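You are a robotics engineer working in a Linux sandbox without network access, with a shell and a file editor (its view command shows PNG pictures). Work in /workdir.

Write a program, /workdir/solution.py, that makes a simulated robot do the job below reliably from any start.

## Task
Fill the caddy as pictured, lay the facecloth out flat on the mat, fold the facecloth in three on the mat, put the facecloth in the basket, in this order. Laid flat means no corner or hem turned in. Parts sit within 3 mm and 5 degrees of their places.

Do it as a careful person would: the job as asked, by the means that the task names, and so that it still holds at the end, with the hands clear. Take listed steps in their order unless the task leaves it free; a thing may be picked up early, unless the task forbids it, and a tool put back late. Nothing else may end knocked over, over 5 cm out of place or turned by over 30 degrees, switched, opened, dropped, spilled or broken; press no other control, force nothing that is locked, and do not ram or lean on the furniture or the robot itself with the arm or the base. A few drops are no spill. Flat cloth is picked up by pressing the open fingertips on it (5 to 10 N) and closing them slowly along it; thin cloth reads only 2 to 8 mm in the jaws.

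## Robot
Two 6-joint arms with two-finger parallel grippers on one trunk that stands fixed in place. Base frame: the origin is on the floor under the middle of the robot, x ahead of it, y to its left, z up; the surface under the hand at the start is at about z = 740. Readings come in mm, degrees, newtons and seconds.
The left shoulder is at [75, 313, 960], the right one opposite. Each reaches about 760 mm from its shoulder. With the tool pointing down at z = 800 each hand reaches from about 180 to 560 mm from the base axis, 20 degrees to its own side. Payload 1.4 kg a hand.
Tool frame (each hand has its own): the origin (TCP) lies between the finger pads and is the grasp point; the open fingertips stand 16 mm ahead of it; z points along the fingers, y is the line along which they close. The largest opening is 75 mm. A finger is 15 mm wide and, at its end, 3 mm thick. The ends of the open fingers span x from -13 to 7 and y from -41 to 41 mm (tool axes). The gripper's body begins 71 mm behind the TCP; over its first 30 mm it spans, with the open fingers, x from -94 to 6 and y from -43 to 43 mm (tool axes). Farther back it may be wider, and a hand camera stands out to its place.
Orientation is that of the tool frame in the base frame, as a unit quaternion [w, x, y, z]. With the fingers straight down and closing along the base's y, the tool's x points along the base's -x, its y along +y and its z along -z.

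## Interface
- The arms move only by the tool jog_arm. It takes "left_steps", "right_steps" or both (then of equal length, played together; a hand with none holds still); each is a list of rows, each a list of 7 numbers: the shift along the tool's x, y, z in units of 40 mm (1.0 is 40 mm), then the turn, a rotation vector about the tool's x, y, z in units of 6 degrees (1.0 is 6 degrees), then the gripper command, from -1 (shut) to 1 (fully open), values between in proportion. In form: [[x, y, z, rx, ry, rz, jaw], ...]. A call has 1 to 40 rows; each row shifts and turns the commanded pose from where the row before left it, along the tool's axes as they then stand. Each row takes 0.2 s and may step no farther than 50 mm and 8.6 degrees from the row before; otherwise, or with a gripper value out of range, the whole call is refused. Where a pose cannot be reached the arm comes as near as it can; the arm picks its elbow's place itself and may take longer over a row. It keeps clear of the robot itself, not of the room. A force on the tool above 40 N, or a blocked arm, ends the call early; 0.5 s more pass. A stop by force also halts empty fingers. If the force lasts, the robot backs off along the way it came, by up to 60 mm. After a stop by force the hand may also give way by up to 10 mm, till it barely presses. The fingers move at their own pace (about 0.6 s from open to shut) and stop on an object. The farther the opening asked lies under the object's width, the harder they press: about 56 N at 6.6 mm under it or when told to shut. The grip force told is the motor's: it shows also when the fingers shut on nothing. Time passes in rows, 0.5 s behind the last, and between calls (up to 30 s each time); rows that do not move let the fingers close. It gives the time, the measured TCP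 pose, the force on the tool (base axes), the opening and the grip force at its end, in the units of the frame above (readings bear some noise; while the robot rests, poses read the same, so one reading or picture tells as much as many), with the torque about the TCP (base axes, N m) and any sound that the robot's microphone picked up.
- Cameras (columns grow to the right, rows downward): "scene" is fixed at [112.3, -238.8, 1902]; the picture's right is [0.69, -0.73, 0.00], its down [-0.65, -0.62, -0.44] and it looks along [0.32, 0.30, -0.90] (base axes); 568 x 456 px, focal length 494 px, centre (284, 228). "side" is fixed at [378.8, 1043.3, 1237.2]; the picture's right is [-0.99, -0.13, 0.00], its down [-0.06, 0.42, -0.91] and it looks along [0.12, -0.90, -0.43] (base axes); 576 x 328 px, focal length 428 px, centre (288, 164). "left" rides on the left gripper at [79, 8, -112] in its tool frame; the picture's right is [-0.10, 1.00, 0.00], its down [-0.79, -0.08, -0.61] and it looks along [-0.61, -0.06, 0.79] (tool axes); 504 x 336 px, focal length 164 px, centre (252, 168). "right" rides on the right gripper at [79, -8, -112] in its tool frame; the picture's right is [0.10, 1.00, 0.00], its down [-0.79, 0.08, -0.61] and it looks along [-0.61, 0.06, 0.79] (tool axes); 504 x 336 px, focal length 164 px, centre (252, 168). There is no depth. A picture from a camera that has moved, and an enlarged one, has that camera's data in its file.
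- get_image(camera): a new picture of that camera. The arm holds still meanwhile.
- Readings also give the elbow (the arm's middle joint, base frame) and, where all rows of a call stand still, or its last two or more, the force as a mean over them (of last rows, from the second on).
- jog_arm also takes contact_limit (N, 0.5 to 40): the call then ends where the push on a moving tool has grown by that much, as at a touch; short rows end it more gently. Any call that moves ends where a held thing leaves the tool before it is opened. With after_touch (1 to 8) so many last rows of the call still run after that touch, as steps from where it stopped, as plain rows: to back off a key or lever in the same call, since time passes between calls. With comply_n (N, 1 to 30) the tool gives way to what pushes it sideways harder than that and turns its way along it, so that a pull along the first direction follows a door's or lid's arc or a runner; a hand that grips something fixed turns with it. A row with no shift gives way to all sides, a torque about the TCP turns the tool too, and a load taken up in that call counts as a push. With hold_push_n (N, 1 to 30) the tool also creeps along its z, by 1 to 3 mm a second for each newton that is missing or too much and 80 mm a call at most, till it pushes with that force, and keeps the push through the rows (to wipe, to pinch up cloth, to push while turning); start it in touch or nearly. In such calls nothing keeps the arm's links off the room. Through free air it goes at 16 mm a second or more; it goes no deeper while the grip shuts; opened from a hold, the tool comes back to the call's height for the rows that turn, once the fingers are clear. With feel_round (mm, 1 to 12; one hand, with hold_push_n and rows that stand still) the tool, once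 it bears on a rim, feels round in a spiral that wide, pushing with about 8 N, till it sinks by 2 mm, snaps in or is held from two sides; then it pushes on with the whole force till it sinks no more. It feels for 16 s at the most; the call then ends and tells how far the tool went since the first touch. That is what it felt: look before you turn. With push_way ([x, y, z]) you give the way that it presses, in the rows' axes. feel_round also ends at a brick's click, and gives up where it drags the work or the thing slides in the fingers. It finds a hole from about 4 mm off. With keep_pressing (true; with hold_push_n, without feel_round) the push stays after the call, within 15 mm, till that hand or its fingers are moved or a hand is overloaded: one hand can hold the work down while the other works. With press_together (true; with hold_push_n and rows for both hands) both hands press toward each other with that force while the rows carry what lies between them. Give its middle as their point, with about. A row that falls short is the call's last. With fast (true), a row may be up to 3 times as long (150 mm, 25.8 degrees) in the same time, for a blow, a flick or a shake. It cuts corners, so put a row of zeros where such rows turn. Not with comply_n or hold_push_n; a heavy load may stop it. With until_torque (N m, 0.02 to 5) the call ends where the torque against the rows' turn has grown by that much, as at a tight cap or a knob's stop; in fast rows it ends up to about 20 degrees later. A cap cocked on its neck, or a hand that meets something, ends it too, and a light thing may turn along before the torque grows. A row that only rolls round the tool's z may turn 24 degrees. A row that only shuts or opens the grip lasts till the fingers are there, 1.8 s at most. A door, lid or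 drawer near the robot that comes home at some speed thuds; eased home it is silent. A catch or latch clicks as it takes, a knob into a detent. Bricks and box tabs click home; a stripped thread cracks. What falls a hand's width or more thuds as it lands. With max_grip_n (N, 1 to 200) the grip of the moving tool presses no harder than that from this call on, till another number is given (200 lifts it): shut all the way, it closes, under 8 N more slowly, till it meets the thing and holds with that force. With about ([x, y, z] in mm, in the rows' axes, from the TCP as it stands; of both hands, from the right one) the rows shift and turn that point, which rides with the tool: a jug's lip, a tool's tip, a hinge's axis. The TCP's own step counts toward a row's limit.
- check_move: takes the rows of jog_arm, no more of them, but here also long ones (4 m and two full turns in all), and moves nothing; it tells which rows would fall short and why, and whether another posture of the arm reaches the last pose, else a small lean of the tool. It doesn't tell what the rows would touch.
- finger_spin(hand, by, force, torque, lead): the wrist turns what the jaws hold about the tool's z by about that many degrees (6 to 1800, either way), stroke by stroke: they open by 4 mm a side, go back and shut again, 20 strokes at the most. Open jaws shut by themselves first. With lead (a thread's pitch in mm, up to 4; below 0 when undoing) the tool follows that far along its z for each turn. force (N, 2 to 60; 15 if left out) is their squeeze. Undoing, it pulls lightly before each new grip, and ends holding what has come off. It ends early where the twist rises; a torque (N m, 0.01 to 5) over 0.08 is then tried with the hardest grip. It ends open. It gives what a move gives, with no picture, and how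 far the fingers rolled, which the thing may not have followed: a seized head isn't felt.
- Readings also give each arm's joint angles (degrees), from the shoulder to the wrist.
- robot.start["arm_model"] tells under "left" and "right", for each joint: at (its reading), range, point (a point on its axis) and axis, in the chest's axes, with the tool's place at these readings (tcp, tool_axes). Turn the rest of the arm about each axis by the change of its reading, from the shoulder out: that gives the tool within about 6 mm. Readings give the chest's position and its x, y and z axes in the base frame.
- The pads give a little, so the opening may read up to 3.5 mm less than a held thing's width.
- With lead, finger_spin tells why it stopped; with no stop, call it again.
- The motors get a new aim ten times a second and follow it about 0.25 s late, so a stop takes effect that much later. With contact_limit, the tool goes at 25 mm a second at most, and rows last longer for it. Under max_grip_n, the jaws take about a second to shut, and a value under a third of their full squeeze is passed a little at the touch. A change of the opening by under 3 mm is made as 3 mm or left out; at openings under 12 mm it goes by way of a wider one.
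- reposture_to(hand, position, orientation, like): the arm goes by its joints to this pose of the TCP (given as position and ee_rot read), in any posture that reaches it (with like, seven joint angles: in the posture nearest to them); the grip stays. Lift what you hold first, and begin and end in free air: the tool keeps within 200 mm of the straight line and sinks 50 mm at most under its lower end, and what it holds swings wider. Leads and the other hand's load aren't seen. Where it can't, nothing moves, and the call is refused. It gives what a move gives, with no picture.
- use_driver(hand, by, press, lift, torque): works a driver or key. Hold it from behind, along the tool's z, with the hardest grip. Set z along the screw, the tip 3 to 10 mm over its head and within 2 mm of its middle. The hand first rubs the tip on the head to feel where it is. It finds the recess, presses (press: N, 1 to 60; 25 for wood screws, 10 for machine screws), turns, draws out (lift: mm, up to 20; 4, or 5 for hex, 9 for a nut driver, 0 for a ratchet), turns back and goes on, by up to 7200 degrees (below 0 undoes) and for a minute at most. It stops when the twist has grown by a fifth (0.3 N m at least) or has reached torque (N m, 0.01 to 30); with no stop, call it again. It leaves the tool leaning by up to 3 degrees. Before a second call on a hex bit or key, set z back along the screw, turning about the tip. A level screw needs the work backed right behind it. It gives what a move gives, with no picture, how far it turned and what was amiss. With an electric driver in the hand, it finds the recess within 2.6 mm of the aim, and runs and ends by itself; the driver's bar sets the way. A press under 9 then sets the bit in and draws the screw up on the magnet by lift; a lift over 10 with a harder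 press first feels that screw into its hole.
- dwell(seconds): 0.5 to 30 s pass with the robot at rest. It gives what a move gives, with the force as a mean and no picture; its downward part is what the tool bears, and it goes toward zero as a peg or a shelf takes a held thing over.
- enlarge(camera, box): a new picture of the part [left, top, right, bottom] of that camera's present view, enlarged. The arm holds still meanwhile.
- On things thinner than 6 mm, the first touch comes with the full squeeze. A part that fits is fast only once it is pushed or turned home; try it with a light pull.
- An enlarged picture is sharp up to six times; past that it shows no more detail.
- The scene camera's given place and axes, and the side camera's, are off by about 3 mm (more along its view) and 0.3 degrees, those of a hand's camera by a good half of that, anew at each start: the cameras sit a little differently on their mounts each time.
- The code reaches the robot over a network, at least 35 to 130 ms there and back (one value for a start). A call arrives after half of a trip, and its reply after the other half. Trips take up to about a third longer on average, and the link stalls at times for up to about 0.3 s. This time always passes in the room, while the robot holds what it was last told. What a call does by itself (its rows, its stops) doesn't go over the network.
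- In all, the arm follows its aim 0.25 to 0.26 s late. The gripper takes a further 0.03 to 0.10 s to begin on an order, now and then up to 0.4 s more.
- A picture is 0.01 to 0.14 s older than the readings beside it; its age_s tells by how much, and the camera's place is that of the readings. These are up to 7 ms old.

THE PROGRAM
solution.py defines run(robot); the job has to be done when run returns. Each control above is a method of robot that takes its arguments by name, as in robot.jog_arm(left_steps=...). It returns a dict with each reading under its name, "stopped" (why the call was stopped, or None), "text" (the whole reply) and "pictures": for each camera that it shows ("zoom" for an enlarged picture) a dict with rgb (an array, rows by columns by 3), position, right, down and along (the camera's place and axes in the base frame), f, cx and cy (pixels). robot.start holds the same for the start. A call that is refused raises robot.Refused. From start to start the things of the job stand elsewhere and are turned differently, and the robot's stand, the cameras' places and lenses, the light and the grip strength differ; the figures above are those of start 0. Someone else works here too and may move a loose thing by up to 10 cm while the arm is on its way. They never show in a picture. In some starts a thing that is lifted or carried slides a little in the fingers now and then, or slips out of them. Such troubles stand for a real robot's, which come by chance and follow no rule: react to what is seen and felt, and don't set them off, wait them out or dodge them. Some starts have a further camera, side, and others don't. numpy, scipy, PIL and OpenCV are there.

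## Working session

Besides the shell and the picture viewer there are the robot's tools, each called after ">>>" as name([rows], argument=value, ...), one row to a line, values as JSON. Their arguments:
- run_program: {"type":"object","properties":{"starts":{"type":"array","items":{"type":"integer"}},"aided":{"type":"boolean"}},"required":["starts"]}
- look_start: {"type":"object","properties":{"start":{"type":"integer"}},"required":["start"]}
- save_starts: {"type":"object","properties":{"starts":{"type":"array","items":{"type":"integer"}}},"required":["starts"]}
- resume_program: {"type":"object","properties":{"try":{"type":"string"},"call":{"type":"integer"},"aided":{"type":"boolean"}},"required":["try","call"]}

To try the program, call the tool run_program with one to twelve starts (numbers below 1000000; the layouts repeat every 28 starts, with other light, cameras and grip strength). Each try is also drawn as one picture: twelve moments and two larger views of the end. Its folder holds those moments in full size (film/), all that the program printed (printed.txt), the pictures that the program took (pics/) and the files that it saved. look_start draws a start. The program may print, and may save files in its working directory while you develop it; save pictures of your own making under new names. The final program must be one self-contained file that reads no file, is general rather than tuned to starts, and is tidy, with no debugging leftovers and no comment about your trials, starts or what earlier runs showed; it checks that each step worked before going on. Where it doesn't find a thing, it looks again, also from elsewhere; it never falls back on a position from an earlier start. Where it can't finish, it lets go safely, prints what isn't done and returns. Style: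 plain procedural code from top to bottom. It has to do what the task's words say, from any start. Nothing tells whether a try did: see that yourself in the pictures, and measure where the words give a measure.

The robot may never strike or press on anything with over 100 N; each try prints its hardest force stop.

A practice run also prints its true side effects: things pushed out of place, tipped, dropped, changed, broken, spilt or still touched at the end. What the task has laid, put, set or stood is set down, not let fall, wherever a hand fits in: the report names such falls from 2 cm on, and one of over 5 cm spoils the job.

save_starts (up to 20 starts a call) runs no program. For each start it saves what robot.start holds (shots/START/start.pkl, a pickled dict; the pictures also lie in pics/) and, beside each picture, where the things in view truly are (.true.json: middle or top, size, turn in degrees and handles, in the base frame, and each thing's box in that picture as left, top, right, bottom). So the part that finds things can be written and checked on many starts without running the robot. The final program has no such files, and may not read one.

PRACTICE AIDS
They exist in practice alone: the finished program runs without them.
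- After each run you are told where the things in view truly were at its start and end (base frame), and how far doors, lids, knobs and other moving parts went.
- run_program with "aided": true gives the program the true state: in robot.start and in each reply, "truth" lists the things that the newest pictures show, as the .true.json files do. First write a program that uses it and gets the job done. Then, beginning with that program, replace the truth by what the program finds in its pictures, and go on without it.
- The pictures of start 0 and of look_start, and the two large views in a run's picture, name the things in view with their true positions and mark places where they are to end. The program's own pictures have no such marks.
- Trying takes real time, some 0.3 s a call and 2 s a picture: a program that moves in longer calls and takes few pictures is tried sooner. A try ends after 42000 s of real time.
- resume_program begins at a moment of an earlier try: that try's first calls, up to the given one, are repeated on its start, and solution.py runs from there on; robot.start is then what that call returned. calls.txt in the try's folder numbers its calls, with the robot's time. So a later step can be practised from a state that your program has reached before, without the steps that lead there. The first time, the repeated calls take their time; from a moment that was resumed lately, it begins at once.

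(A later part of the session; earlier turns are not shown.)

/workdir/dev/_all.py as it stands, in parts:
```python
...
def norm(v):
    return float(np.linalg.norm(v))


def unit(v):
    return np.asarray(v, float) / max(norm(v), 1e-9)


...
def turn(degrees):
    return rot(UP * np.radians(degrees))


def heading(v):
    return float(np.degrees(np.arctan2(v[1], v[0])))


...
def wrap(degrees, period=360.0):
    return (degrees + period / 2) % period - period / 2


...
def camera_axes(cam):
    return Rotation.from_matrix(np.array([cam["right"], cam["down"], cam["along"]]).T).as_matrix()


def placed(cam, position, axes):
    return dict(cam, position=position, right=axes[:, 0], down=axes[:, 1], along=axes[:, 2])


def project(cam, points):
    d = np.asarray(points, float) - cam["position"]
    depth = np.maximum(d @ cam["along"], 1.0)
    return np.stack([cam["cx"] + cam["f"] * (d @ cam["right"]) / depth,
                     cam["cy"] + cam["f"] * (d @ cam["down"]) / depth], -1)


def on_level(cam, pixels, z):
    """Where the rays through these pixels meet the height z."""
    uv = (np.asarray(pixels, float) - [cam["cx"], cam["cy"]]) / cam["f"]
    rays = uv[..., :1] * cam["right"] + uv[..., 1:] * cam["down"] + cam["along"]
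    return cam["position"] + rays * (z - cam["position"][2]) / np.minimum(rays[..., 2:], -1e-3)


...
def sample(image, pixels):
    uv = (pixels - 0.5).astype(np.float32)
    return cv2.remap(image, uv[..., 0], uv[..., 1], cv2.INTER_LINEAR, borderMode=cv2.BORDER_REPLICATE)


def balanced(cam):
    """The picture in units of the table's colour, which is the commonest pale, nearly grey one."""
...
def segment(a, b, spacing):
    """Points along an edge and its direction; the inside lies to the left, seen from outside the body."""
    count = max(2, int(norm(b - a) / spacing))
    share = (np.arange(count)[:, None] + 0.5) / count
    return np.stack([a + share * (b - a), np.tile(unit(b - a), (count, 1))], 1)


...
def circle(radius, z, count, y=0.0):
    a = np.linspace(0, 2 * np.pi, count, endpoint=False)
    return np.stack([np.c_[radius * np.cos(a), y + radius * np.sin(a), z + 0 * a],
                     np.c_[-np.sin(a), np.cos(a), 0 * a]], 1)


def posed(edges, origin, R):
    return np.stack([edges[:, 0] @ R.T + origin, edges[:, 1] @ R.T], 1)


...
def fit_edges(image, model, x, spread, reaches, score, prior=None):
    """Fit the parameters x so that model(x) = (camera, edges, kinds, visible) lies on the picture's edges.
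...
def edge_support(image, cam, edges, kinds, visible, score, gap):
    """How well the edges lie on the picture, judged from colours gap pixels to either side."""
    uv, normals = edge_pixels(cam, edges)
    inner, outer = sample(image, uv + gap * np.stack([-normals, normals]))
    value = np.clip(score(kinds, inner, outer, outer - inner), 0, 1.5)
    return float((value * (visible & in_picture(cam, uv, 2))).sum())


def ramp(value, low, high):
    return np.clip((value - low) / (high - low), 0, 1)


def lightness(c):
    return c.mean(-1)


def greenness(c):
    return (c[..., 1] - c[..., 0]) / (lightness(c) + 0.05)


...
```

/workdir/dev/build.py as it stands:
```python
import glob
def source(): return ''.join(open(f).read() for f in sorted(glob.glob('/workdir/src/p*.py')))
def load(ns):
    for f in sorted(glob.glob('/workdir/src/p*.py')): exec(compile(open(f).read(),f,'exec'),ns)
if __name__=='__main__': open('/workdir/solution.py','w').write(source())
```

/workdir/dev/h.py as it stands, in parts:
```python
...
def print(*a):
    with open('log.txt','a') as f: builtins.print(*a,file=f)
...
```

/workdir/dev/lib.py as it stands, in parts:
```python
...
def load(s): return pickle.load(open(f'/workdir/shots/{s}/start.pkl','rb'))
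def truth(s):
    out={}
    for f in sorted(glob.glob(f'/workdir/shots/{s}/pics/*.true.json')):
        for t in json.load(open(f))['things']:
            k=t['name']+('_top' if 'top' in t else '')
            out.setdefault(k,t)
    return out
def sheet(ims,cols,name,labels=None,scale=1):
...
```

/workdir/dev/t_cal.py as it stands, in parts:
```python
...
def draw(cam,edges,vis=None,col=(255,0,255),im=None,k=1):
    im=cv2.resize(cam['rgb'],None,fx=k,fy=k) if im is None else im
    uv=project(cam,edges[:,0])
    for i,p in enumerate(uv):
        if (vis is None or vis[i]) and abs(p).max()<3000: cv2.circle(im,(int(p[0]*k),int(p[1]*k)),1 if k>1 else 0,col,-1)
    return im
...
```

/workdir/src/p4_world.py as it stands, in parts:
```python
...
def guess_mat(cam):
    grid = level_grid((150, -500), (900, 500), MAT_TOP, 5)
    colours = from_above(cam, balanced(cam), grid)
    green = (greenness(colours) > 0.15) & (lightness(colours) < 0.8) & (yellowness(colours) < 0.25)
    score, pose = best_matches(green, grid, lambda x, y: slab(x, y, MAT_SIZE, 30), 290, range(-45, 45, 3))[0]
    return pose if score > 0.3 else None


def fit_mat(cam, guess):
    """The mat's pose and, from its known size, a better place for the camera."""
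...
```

```bash
cd /workdir; cat dev/lib.py; cat dev/t_cal.py | head -40; cat dev/t_scene.py; python3 -c "
import json;t=json.load(open('shots/0/pics/000_scene.true.json')) if __import__('os').path.exists('shots/0/pics/000_scene.true.json') else None
print(json.dumps(t)[:5000])"; ls shots/0 shots/0/pics
```

```text
import pickle, json, numpy as np, cv2, glob
from PIL import Image
def load(s): return pickle.load(open(f'/workdir/shots/{s}/start.pkl','rb'))
def truth(s):
    out={}
    for f in sorted(glob.glob(f'/workdir/shots/{s}/pics/*.true.json')):
        for t in json.load(open(f))['things']:
            k=t['name']+('_top' if 'top' in t else '')
            out.setdefault(k,t)
    return out
def sheet(ims,cols,name,labels=None,scale=1):
    ims=[cv2.resize(np.ascontiguousarray(i),None,fx=scale,fy=scale,interpolation=cv2.INTER_CUBIC if scale>1 else cv2.INTER_AREA) for i in ims]
    h=max(i.shape[0] for i in ims); w=max(i.shape[1] for i in ims)
    rows=(len(ims)+cols-1)//cols
    S=np.zeros((rows*h,cols*w,3),np.uint8)
    for k,i in enumerate(ims):
        if i.ndim==2: i=np.dstack([i]*3)
        y,x=(k//cols)*h,(k%cols)*w
        S[y:y+i.shape[0],x:x+i.shape[1]]=i
        if labels: cv2.putText(S,str(labels[k]),(x+4,y+18),0,0.6,(255,0,255),2)
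    Image.fromarray(S).save(name)
def proj(c,p):
    d=np.asarray(p,float)-c['position']; z=d@c['along']
    return np.stack([c['cx']+c['f']*(d@c['right'])/z, c['cy']+c['f']*(d@c['down'])/z],-1)
def ortho(c,x0,x1,y0,y1,z,res=1.0):
    xs=np.arange(x1,x0,-res); ys=np.arange(y1,y0,-res)
    X,Y=np.meshgrid(xs,ys,indexing='ij')
    uv=proj(c,np.stack([X,Y,np.full_like(X,z)],-1)).astype(np.float32)-0.5
    return cv2.remap(np.ascontiguousarray(c['rgb']),uv[...,0],uv[...,1],cv2.INTER_CUBIC)
def loadpic(f):
    c={k:(np.array(v) if isinstance(v,list) else v) for k,v in json.load(open(f[:-4]+'.json')).items()}
    c['rgb']=np.array(Image.open(f).convert('RGB')); return c
import sys; sys.path.insert(0,'/workdir/dev')
from lib import *
import build; build.load(globals())
np.set_printoptions(precision=1,suppress=True,linewidth=200)
import itertools
def draw(cam,edges,vis=None,col=(255,0,255),im=None,k=1):
    im=cv2.resize(cam['rgb'],None,fx=k,fy=k) if im is None else im
    uv=project(cam,edges[:,0])
    for i,p in enumerate(uv):
        if (vis is None or vis[i]) and abs(p).max()<3000: cv2.circle(im,(int(p[0]*k),int(p[1]*k)),1 if k>1 else 0,col,-1)
    return im
if __name__=='__main__':
  out={}; ims=[]; lab=[]
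  for s in (1,2,4,6,8,9,11,14,26,27):
    D=pickle.load(open(f'runs/007_start{s}/cal.pkl','rb')); m=truth(s)['mat_top']['top']; mat=vec(m[0],m[1],0); cad=mat+[80,300,0]
    out[s]=[]
    for e in D['hand']:
        cam=e['pic']; h=e['h']; img=balanced(cam); P=np.array(e['r'][h+'_position'])
        model=lambda x: landmark_edges(nudged(cam,x,P),mat,cad)
        bl=cv2.GaussianBlur(img,(0,0),1.5)
        c=sorted(((edge_support(bl,*model(vec(0,0,0,*w)),landmark_score,4),w) for w in itertools.product(np.arange(-6,6.1,3),repeat=3)),reverse=True)
        best=None
        for _,w in c[:3]:
            x,k,f,C=fit_edges(img,model,vec(0,0,0,*w),[10,10,10,4,4,4],[12,8,5,3,2,2],landmark_score,np.zeros(6))
            if best is None or f.sum()>best[2].sum(): best=(x,k,f,C)
        x,k,f,C=best
        out[s].append(dict(h=h,x=x,C=C,n=f.sum(),P=P,e={a:b for a,b in e.items() if a!='pic'},cam={a:b for a,b in cam.items() if a!='rgb'}))
        if s==1:
            print(s,h,x,np.sqrt(np.diag(C)),[int(f[k==i].sum()) for i in range(3)])
            c2,ed,_,v=model(x); ims.append(draw(c2,ed,v)); 
  pickle.dump(out,open('dev/calfit.pkl','wb'))
  sheet(ims[:8]+ims[16:20],4,'v/a.png',None,0.9)
import sys; sys.path.insert(0,'/workdir/dev')
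from lib import *
import build; build.load(globals())
np.set_printoptions(precision=1,suppress=True,linewidth=200)
import time
for s in (1,2,4,6,8,9,11,14,26,27):
    D=pickle.load(open(f'runs/007_start{s}/cal.pkl','rb')); m=truth(s)['mat_top']['top']; mat=vec(m[0],m[1],0); cad=mat+[80,300,0]
    t=time.time(); g=guess_mat(D['scene']); x,cam=fit_mat(D['z_mat'],g)
    pl=lambda c: placed(c,cam['position'],camera_axes(cam))
    gs=guess_caddy(pl(D['scene'])); c=fit_caddy(pl(D['z_caddy']),gs)
    print(s,g-mat,x-mat,gs[0]-cad,c-cad,'rel',turn(-x[2])[:2,:2]@(c-x)[:2],c[2]-x[2],cam['position']-D['scene']['position'],round(time.time()-t,1))
bad=0
for s in range(40):
    d=load(s); m=truth(s)['mat_top']['top']; mat=vec(m[0],m[1],0); cad=mat+[80,300,0]
    g=guess_mat(d['pictures']['scene']); gs=guess_caddy(d['pictures']['scene'])
    if g is None or norm(g-mat)>20 or not gs or min(norm(x-cad) for x in gs)>18: print('start pic',s,g,mat,gs[:2])
{"time_s": 0.0, "things": [{"name": "orange shampoo bottle", "centre": [450.0, 361.0, 778.0], "size": [28.0, 28.0, 77.0], "yaw": -56.0, "tilt": 0, "foot_top_z": [740.0, 817.0], "box": [198, 181, 212, 203]}, {"name": "white lotion bottle", "centre": [350.0, 526.0, 778.0], "size": [28.0, 28.0, 77.0], "yaw": -179.0, "tilt": 0, "foot_top_z": [740.0, 817.0], "box": [128, 168, 144, 190]}, {"name": "pink soap pack", "centre": [414.0, 277.0, 764.0], "size": [18.0, 50.0, 48.0], "yaw": -91.0, "tilt": 0, "foot_top_z": [740.0, 788.0], "box": [207, 211, 228, 235]}, {"name": "blue dental kit", "centre": [365.0, 333.0, 782.0], "size": [20.0, 25.0, 85.0], "yaw": -75.0, "tilt": 0, "foot_top_z": [740.0, 825.0], "box": [179, 205, 196, 231]}, {"name": "facecloth", "centre": [386.0, -306.0, 758.0], "corners": [[404.0, -398.0, 771.0], [397.0, -166.0, 743.0], [358.0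, -187.0, 743.0], [280.0, -412.0, 746.0]], "top_z": 803.0, "own_corners": [[407.0, -306.0, 743.0], [367.0, -394.0, 743.0], [280.0, -412.0, 746.0], [397.0, -166.0, 743.0]], "lies_open": 0.37, "box": [338, 348, 430, 456]}, {"name": "mat", "top": [470.0, 60.0, 744.0], "size": [350.0, 340.0], "yaw": -90.0}, {"name": "basket", "top": [580.0, -305.0, 744.0], "size": [332.0, 142.0], "yaw": -87.0}, {"name": "basket", "centre": [580.0, -305.0, 756.0], "size": [340.0, 150.0, 32.0], "yaw": -87.0, "tilt": 0, "foot_top_z": [740.0, 772.0], "box": [361, 262, 522, 407]}, {"name": "onyx caddy", "centre": [550.0, 360.0, 754.0], "size": [170.0, 66.0, 28.0], "yaw": -90.0, "tilt": 0, "foot_top_z": [740.0, 768.0], "box": [203, 146, 264, 202]}]}
shots/0:
pics
start.pkl

shots/0/pics:
000_left.json
000_left.png
000_left.true.json
000_right.json
000_right.png
000_right.true.json
000_scene.json
000_scene.png
000_scene.true.json
000_side.json
000_side.png
000_side.true.json
```

View /workdir/start0/pics/000_scene.png

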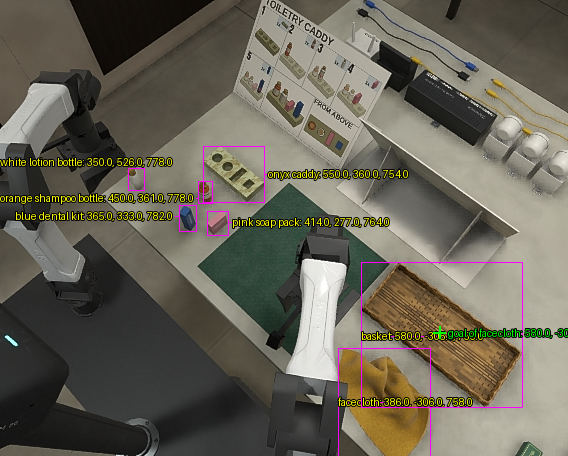

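```bash
cd /workdir; python3 - <<'E'
import sys; sys.path.insert(0,'/workdir/dev')
from lib import *
ims=[]
for s in (1,2,4,6,8,9):
    D=pickle.load(open(f'runs/007_start{s}/cal.pkl','rb')); ims.append(D['z_items']['rgb']); print(D['z_items']['rgb'].shape, D['z_items']['f'])
sheet(ims,3,'v/a.png',None,1)
E
```

```text
(456, 568, 3) 945.2
(456, 568, 3) 1213.0
(456, 568, 3) 983.9
(456, 568, 3) 952.8
(456, 568, 3) 818.8
(456, 568, 3) 834.4
```

View /workdir/v/a.png

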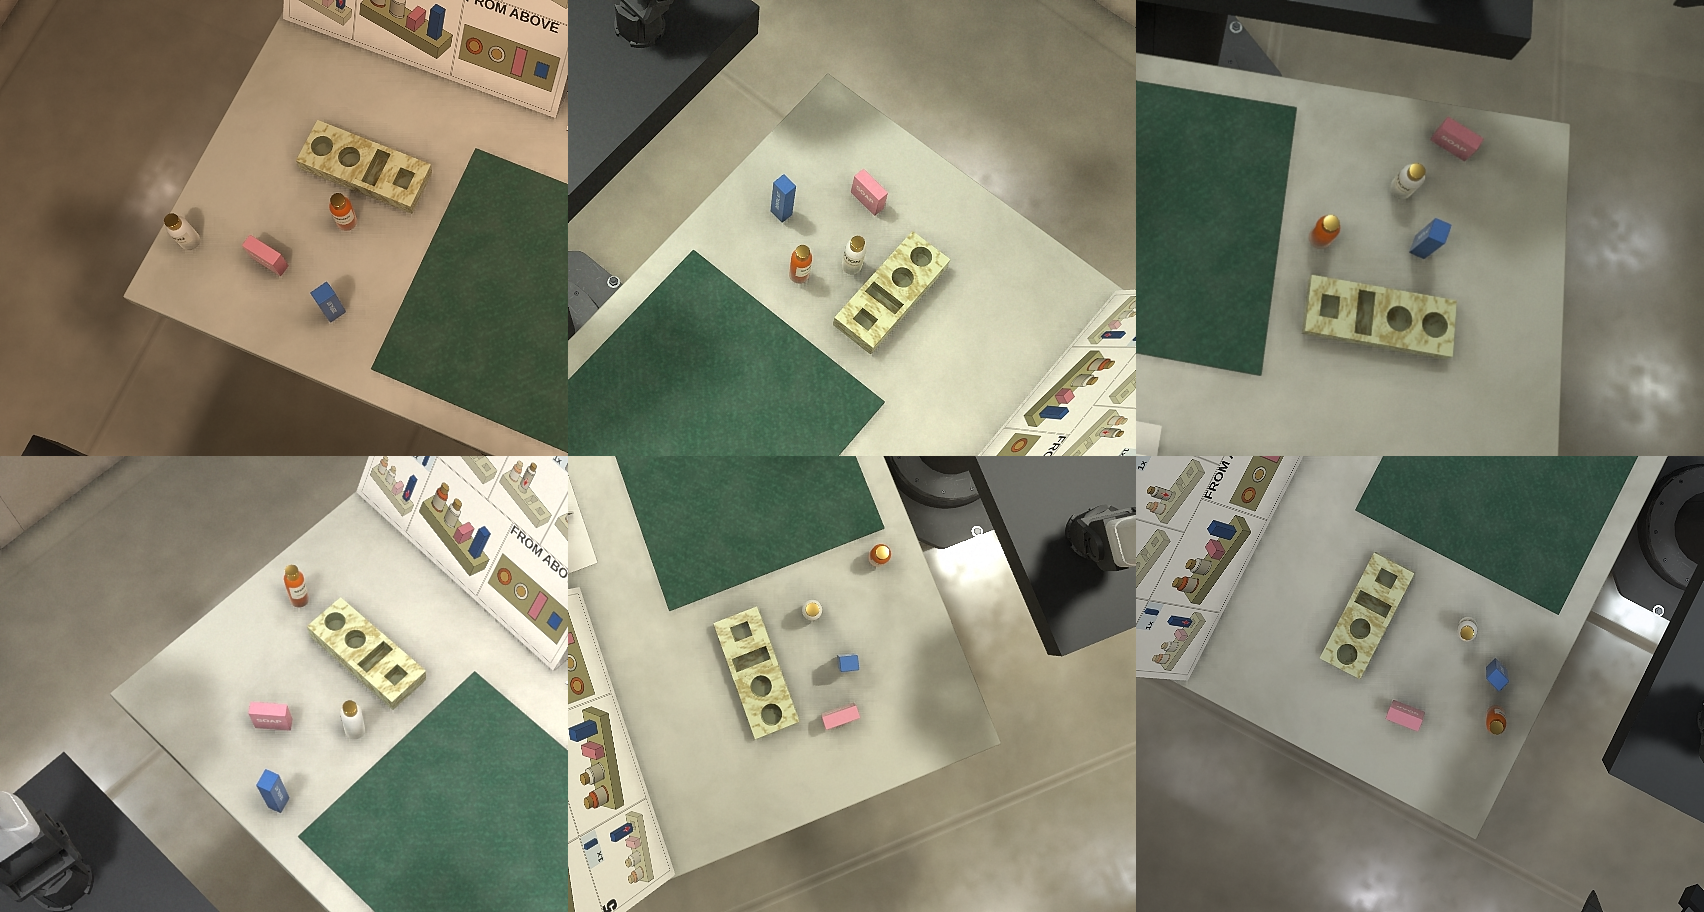

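```bash
cd /workdir; python3 - <<'E'
import sys; sys.path.insert(0,'/workdir/dev')
from t_cal import *
F=pickle.load(open('dev/calfit.pkl','rb'))
ims=[]
for s in (1,4,9):
    D=pickle.load(open(f'runs/007_start{s}/cal.pkl','rb'))
    for i in (0,3,6):
        e=D['hand'][i]; ims.append(e['pic']['rgb'])
    print([ (e['h']) for e in D['hand']])
sheet(ims,3,'v/a.png',None,1.1)
E
```

```text
['left', 'left', 'left', 'left', 'left', 'left', 'left', 'left', 'left', 'left', 'left', 'left', 'left', 'left', 'left', 'left', 'right', 'right', 'right', 'right', 'right', 'right', 'right', 'right', 'right', 'right', 'right', 'right', 'right', 'right', 'right', 'right']
['left', 'left', 'left', 'left', 'left', 'left', 'left', 'left', 'left', 'left', 'left', 'left', 'left', 'left', 'left', 'left', 'right', 'right', 'right', 'right', 'right', 'right', 'right', 'right', 'right', 'right', 'right', 'right', 'right', 'right', 'right', 'right']
['left', 'left', 'left', 'left', 'left', 'left', 'left', 'left', 'left', 'left', 'left', 'left', 'left', 'left', 'left', 'left', 'right', 'right', 'right', 'right', 'right', 'right', 'right', 'right', 'right', 'right', 'right', 'right', 'right', 'right', 'right', 'right']
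```

View /workdir/v/a.png

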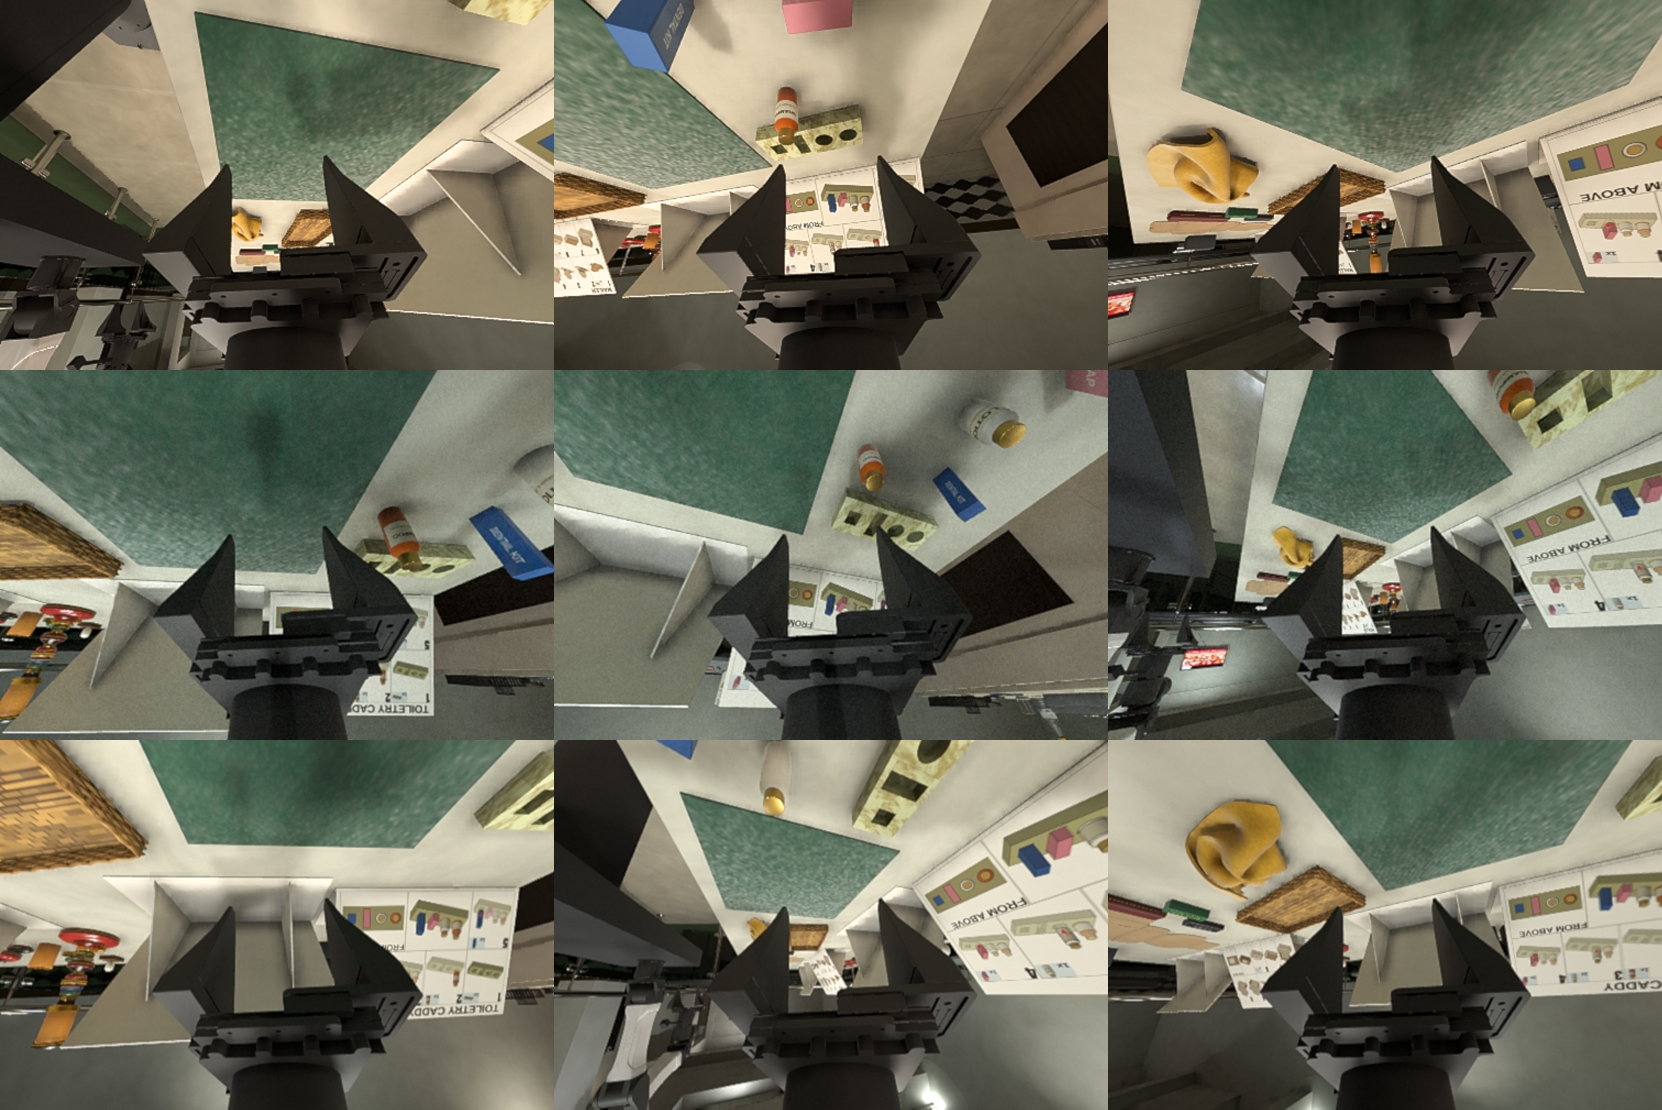

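```bash
cd /workdir; cat > src/p5_items.py <<'E'


# ---------------------------------------------------------------- the toiletries

# Each has its origin at the middle of its foot, and its x along the longer side of its pocket.
ORANGE, PINK, BLUE, GOLD, WHITE = 3, 4, 5, 6, 7
ITEMS = {"shampoo": (ORANGE, vec(28, 28, 77)), "lotion": (WHITE, vec(28, 28, 77)),
         "soap": (PINK, vec(50, 18, 48)), "dental kit": (BLUE, vec(25, 20, 85))}
BOTTLES = ("shampoo", "lotion")
SHOULDER, NECK, CAP_RADIUS = 57.0, 64.0, 9.5
POCKET_FLOOR = TABLE + 3


def colour_share(kind, c):
    """How surely (0 to 1) a balanced colour is of this kind."""
    red, yellow = -greenness(c), (c[..., 1] - c[..., 2]) / (lightness(c) + 0.05)
    if kind == ORANGE:
        return ramp(red, 0.25, 0.45) * ramp(yellow, 0.02, 0.08) * ramp(red - yellow, 0.0, 0.15)
    if kind == PINK:
        return ramp(red, 0.1, 0.2) * ramp(-yellow, -0.04, 0.0)
    if kind == BLUE:
        return ramp(-yellow, 0.1, 0.22) * ramp(-red, 0.0, 0.08)
    if kind == GOLD:
        return ramp(yellow, 0.16, 0.3) * ramp(red, 0.0, 0.08) * ramp(yellow - red, -0.1, 0.05) * ramp(lightness(c), 0.12, 0.2)
    return ramp(-np.abs(red), -0.16, -0.08) * ramp(-np.abs(yellow), -0.16, -0.08) * ramp(lightness(c), 0.25, 0.4)


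def item_score(kinds, inner, outer, step):
    """Edge strength for the outline of a toiletry; about 1 is clear."""
    value = np.zeros(inner.shape[:-1])
    for kind in np.unique(kinds):
        inside, outside = colour_share(kind, inner), colour_share(kind, outer)
        value = np.where(kinds == kind, inside * (1 - outside * (0.0 if kind == WHITE else 0.85)), value)
    return value * np.linalg.norm(step, axis=-1) / (lightness(inner + outer) * 0.08 + 0.04)


def item_parts(name):
    """Upright prisms (colour, corners, foot, top) that make up the item."""
    colour, size = ITEMS[name]
    if name in BOTTLES:
        ring = circle(1.0, 0, 36)[:, 0, :2]
        return [(colour, ring * size[0] / 2, 0.0, SHOULDER), (GOLD, ring * CAP_RADIUS, NECK, size[2])]
    return [(colour, size[:2] / 2 * [[1, 1], [-1, 1], [-1, -1], [1, -1]], 0.0, size[2])]


def prism_edges(corners, foot, top, kind):
    """Points on a prism's edges, with their kind and the faces (a point and the normal) to their left and right."""
    edges, faces = [], []
    for before, a, b in zip(np.roll(corners, 1, 0), corners, np.roll(corners, -1, 0)):
        normal, earlier = np.cross(at(b - a, 0), UP), np.cross(at(a - before, 0), UP)
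        for p, q, left, right in ((at(a, top), at(b, top), UP, normal), (at(a, foot), at(b, foot), normal, -UP),
                                  (at(a, foot), at(a, top), earlier, normal)):
            edges.append(segment(p, q, 2.5 if p[2] != q[2] else 1.5))
            faces.append(np.tile([left, right], (len(edges[-1]), 1, 1)))
    edges = np.concatenate(edges)
    return edges, np.concatenate(faces), np.full(len(edges), kind)


ITEM_EDGES = {name: [np.concatenate(column) for column in
                     zip(*[prism_edges(corners, foot, top, kind) for kind, corners, foot, top in item_parts(name)])]
              for name in ITEMS}


def item_edges(cam, name, pose, chosen=None):
    """The item's edges, and which of them form its outline as this camera sees it."""
    edges, faces, kinds = ITEM_EDGES[name]
    origin, R = pose
    eye = R.T @ (cam["position"] - origin) - edges[:, 0]
    left, right = ((faces[:, k] * eye).sum(1) > 0 for k in (0, 1))
    outline = left != right
    if name in BOTTLES:
        level = edges[:, 1, 2] == 0
        outline &= ~level | ~np.isin(edges[:, 0, 2], (SHOULDER, NECK))
    edges = posed(edges, origin, R)
    edges[right, 1] *= -1
    return cam, edges, kinds, outline & ((edges[:, 0] - cam["position"]) @ cam["along"] > 25)


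def resting_ways(name):
    """Orientations in which the item can rest on a table, each with the height of its middle; upright comes first."""
    size = ITEMS[name][1]
    ways = [(np.eye(3), size[2] / 2), (rot([np.pi / 2, 0, 0]), size[1] / 2)]
    return ways if name in BOTTLES else ways + [(rot([0, np.pi / 2, 0]), size[0] / 2)]


def resting_pose(name, way, x, floor):
    """The pose of an item that rests this way with its middle over x[:2], turned by x[2]."""
    R, height = resting_ways(name)[way]
    R = turn(x[2]) @ R
    return at(x, floor + height) - R[:, 2] * ITEMS[name][1][2] / 2, R


def middle(name, pose):
    return pose[0] + pose[1][:, 2] * ITEMS[name][1][2] / 2


def upright(pose):
    return pose[1][2, 2] > 0.95


def floor_under(p):
    local = turn(-S["mat"][2])[:2, :2] @ (p[:2] - S["mat"][:2])
    return MAT_TOP if (np.abs(local) < np.array(MAT_SIZE) / 2).all() else TABLE


def in_work_area(p):
    """Whether this place is on the table, in front of the instruction cards."""
    return -260 < p[0] - S["mat"][0] < 215 and -250 < p[1] - S["mat"][1] < 620


def colour_blobs(cam, image, kind, area, height):
    """Centres (pixels) of the patches of this colour that cover at least so many square mm, largest first."""
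    mask = ndimage.binary_opening(colour_share(kind, cv2.GaussianBlur(image, (0, 0), 0.8)) > 0.5, np.ones((2, 2)))
    _, _, stats, centres = cv2.connectedComponentsWithStats(mask.astype(np.uint8))
    places = on_level(cam, centres + 0.5, height)
    sizes = stats[:, 4] * ((places - cam["position"]) @ cam["along"] / cam["f"]) ** 2
    return [centres[i] + 0.5 for i in np.argsort(-sizes) if i and sizes[i] > area and in_work_area(places[i])]


def fit_resting(cam, image, name, way, guess, reach=6.0):
    """Fit a resting item near the guess (x, y, yaw). Returns its pose and the share of its outline that was found."""
    floor = floor_under(guess)
    scale = cam["f"] / norm(at(guess, TABLE + 30) - cam["position"])
    x, kinds, found, _ = fit_edges(image, lambda x: item_edges(cam, name, resting_pose(name, way, x, floor)), guess,
                                   [10, 10, 15], np.geomspace(max(3, reach * scale), 2, 4), item_score)
    shares = [found[kinds == kind].sum() / max(12, (kinds == kind).sum()) for kind in np.unique(kinds)]
    return resting_pose(name, way, x, floor), float(np.mean(shares)) if shares else 0.0


def search_item(cam, name):
    """The pose of a loose item anywhere in this picture, standing or lying, or None."""
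    image, (colour, size) = balanced(cam), ITEMS[name]
    kind, area, mark = (GOLD, 70, (NECK + size[2]) / 2) if name in BOTTLES else (colour, 300, size[2] / 2)
    best, most = None, 0.45
    for pixel in colour_blobs(cam, image, kind, area, TABLE + 40)[:8]:
        for way in range(len(resting_ways(name))):
            guesses = []
            for yaw in np.arange(0, 360 if way else 1, 12) if name in BOTTLES else np.arange(0, 180, 15):
                origin, R = resting_pose(name, way, vec(0, 0, yaw), TABLE)
                spot = origin + R[:, 2] * mark
                x = np.r_[(on_level(cam, pixel, spot[2]) - spot)[:2], yaw]
                gap = max(1.5, 3 * cam["f"] / norm(at(x, TABLE) - cam["position"]))
                model = item_edges(cam, name, resting_pose(name, way, x, TABLE))
                guesses.append((edge_support(image, *model, item_score, gap) / (model[3].sum() + 1), x))
            for support, x in sorted(guesses, key=lambda guess: -guess[0])[:2]:
                pose, share = fit_resting(cam, image, name, way, x) if support > 0.15 else (None, 0)
                share -= 0.08 * (way > 0)
                if share > most and (name not in BOTTLES or body_is_orange(cam, image, pose) == (colour == ORANGE)):
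                    best, most = pose, share
    return best, most


def body_is_orange(cam, image, pose):
    origin, R = pose
    across = unit(np.cross(R[:, 2], cam["position"] - origin))
    facing = np.cross(across, R[:, 2])
    points = [[origin + R[:, 2] * z + 13 * (across * np.sin(a) + facing * np.cos(a)) for a in np.linspace(-1.3, 1.3, 9)]
              for z in range(4, 62, 4)]
    return colour_share(ORANGE, sample(image, project(cam, points))).mean() > 0.12
E
cat > dev/t_items.py <<'E'
import sys; sys.path.insert(0,'/workdir/dev')
from t_cal import *
import time
TN={'shampoo':'orange shampoo bottle','lotion':'white lotion bottle','soap':'pink soap pack','dental kit':'blue dental kit'}
if __name__=='__main__':
  ims=[]
  for s in (1,2,4,6,8,9,11,14,26,27):
    D=pickle.load(open(f'runs/007_start{s}/cal.pkl','rb')); T=truth(s)
    g=guess_mat(D['scene']); x,cam=fit_mat(D['z_mat'],g); S['mat']=x
    off=x[:2]-T['mat_top']['top'][:2]
    c=placed(D['z_items'],cam['position'],camera_axes(cam)); im=cv2.resize(c['rgb'],None,fx=1,fy=1)
    out=[];t=time.time()
    for n in ITEMS:
        p,sh=search_item(c,n); tt=T[TN[n]]
        if p is None: out.append('NONE'); continue
        out.append(f"{middle(n,p)[:2]-tt['centre'][:2]-off} {'' if n in BOTTLES else round(wrap(heading(p[1][:,0])-tt['yaw']-90,180),1)} {'' if upright(p) else 'LYING'} {sh:.2f}")
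        _,e,_,v=item_edges(c,n,p); draw(c,e,v,im=im)
    print(s,' | '.join(out),round(time.time()-t,1)); ims.append(im)
  sheet(ims[:6],3,'v/a.png',None,1)
E
python3 dev/t_items.py
```

```text
1 [-1.1  0.5]   0.57 | [-1.3  0.4]   0.92 | [-1.1  0.5] -1.4  0.84 | [-1.2  0.5] 0.6  0.99 0.9
2 [0.2 0.9]   0.59 | [-0.   1.1]   0.83 | [-0.2  2. ] -0.7  0.98 | [-0.4  1.3] -1.4  0.99 0.4
4 [1.3 0.8]   0.54 | [1.5 1.2]   0.85 | [0.5 2.1] -0.5  0.95 | [1.1 1.1] -2.9  0.95 0.7
6 [0.6 1.1]   0.53 | [0.8 0.9]   0.96 | [0.  1.9] -0.1  0.93 | [-0.6  1.5] -1.6  1.00 0.4
8 [1.6 1.7]   0.58 | [1.3 1.1]   0.98 | [0.7 0.5] 0.7 LYING 0.67 | [-2.6  4.7] -0.9  0.47 0.4
9 [-1.4  0.4]   0.71 | [-0.7  0.1]   0.80 | [-1.4  0.7] 0.7  0.98 | [-0.7 -0.2] 0.1  0.86 0.4
11 [-1.4  0.9]   0.63 | [-2.2 -0.1]   0.95 | [-2.2  1. ] 1.2  0.92 | [-1.5 -0.5] 1.8  0.70 0.4
14 [1.  1.2]   0.65 | [-0.7  1.1]   0.86 | [-1.4  0.1] -0.6 LYING 0.80 | [-0.2  0.9] -3.1  0.82 0.4
26 [-0.7  0.8]   0.55 | [-0.3  0.5]   0.87 | [-1.3  0.1] 1.2  0.93 | [-0.3  0.7] 1.5  0.98 1.0
27 [-0.1  2.5]   0.60 | [-1.6  0. ]   0.83 | [-1.2  0.7] 0.9  0.75 | [-1.5  0.3] -0.9  0.77 0.4
```

```bash
cd /workdir; python3 - <<'E'
import sys; sys.path.insert(0,'/workdir/dev')
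from t_items import *
ims=[]
for s in (8,11,27,1):
    D=pickle.load(open(f'runs/007_start{s}/cal.pkl','rb')); T=truth(s)
    g=guess_mat(D['scene']); x,cam=fit_mat(D['z_mat'],g); S['mat']=x
    c=placed(D['z_items'],cam['position'],camera_axes(cam)); img=balanced(c)
    for n in ITEMS:
        p,sh=search_item(c,n); u=project(c,middle(n,p)).astype(int)
        _,e,_,v=item_edges(c,n,p); k=4; im=draw(c,e,v,k=k,col=(0,255,0))
        im=cv2.resize(c['rgb'],None,fx=k,fy=k)
        for q in project(c,e[v,0]): im[int(q[1]*k),int(q[0]*k)]=(0,255,0)
        sl=np.s_[max(0,u[1]-30)*k:(u[1]+30)*k,max(0,u[0]-30)*k:(u[0]+30)*k]
        ims.append(im[sl])
        m=np.dstack([colour_share(ITEMS[n][0],img),colour_share(GOLD,img),0*img[...,0]])
        ims.append(cv2.resize((m*255).astype(np.uint8),None,fx=k,fy=k,interpolation=0)[sl])
sheet(ims,8,'v/a.png',None,0.85)
E
```

```text
(no output)
```

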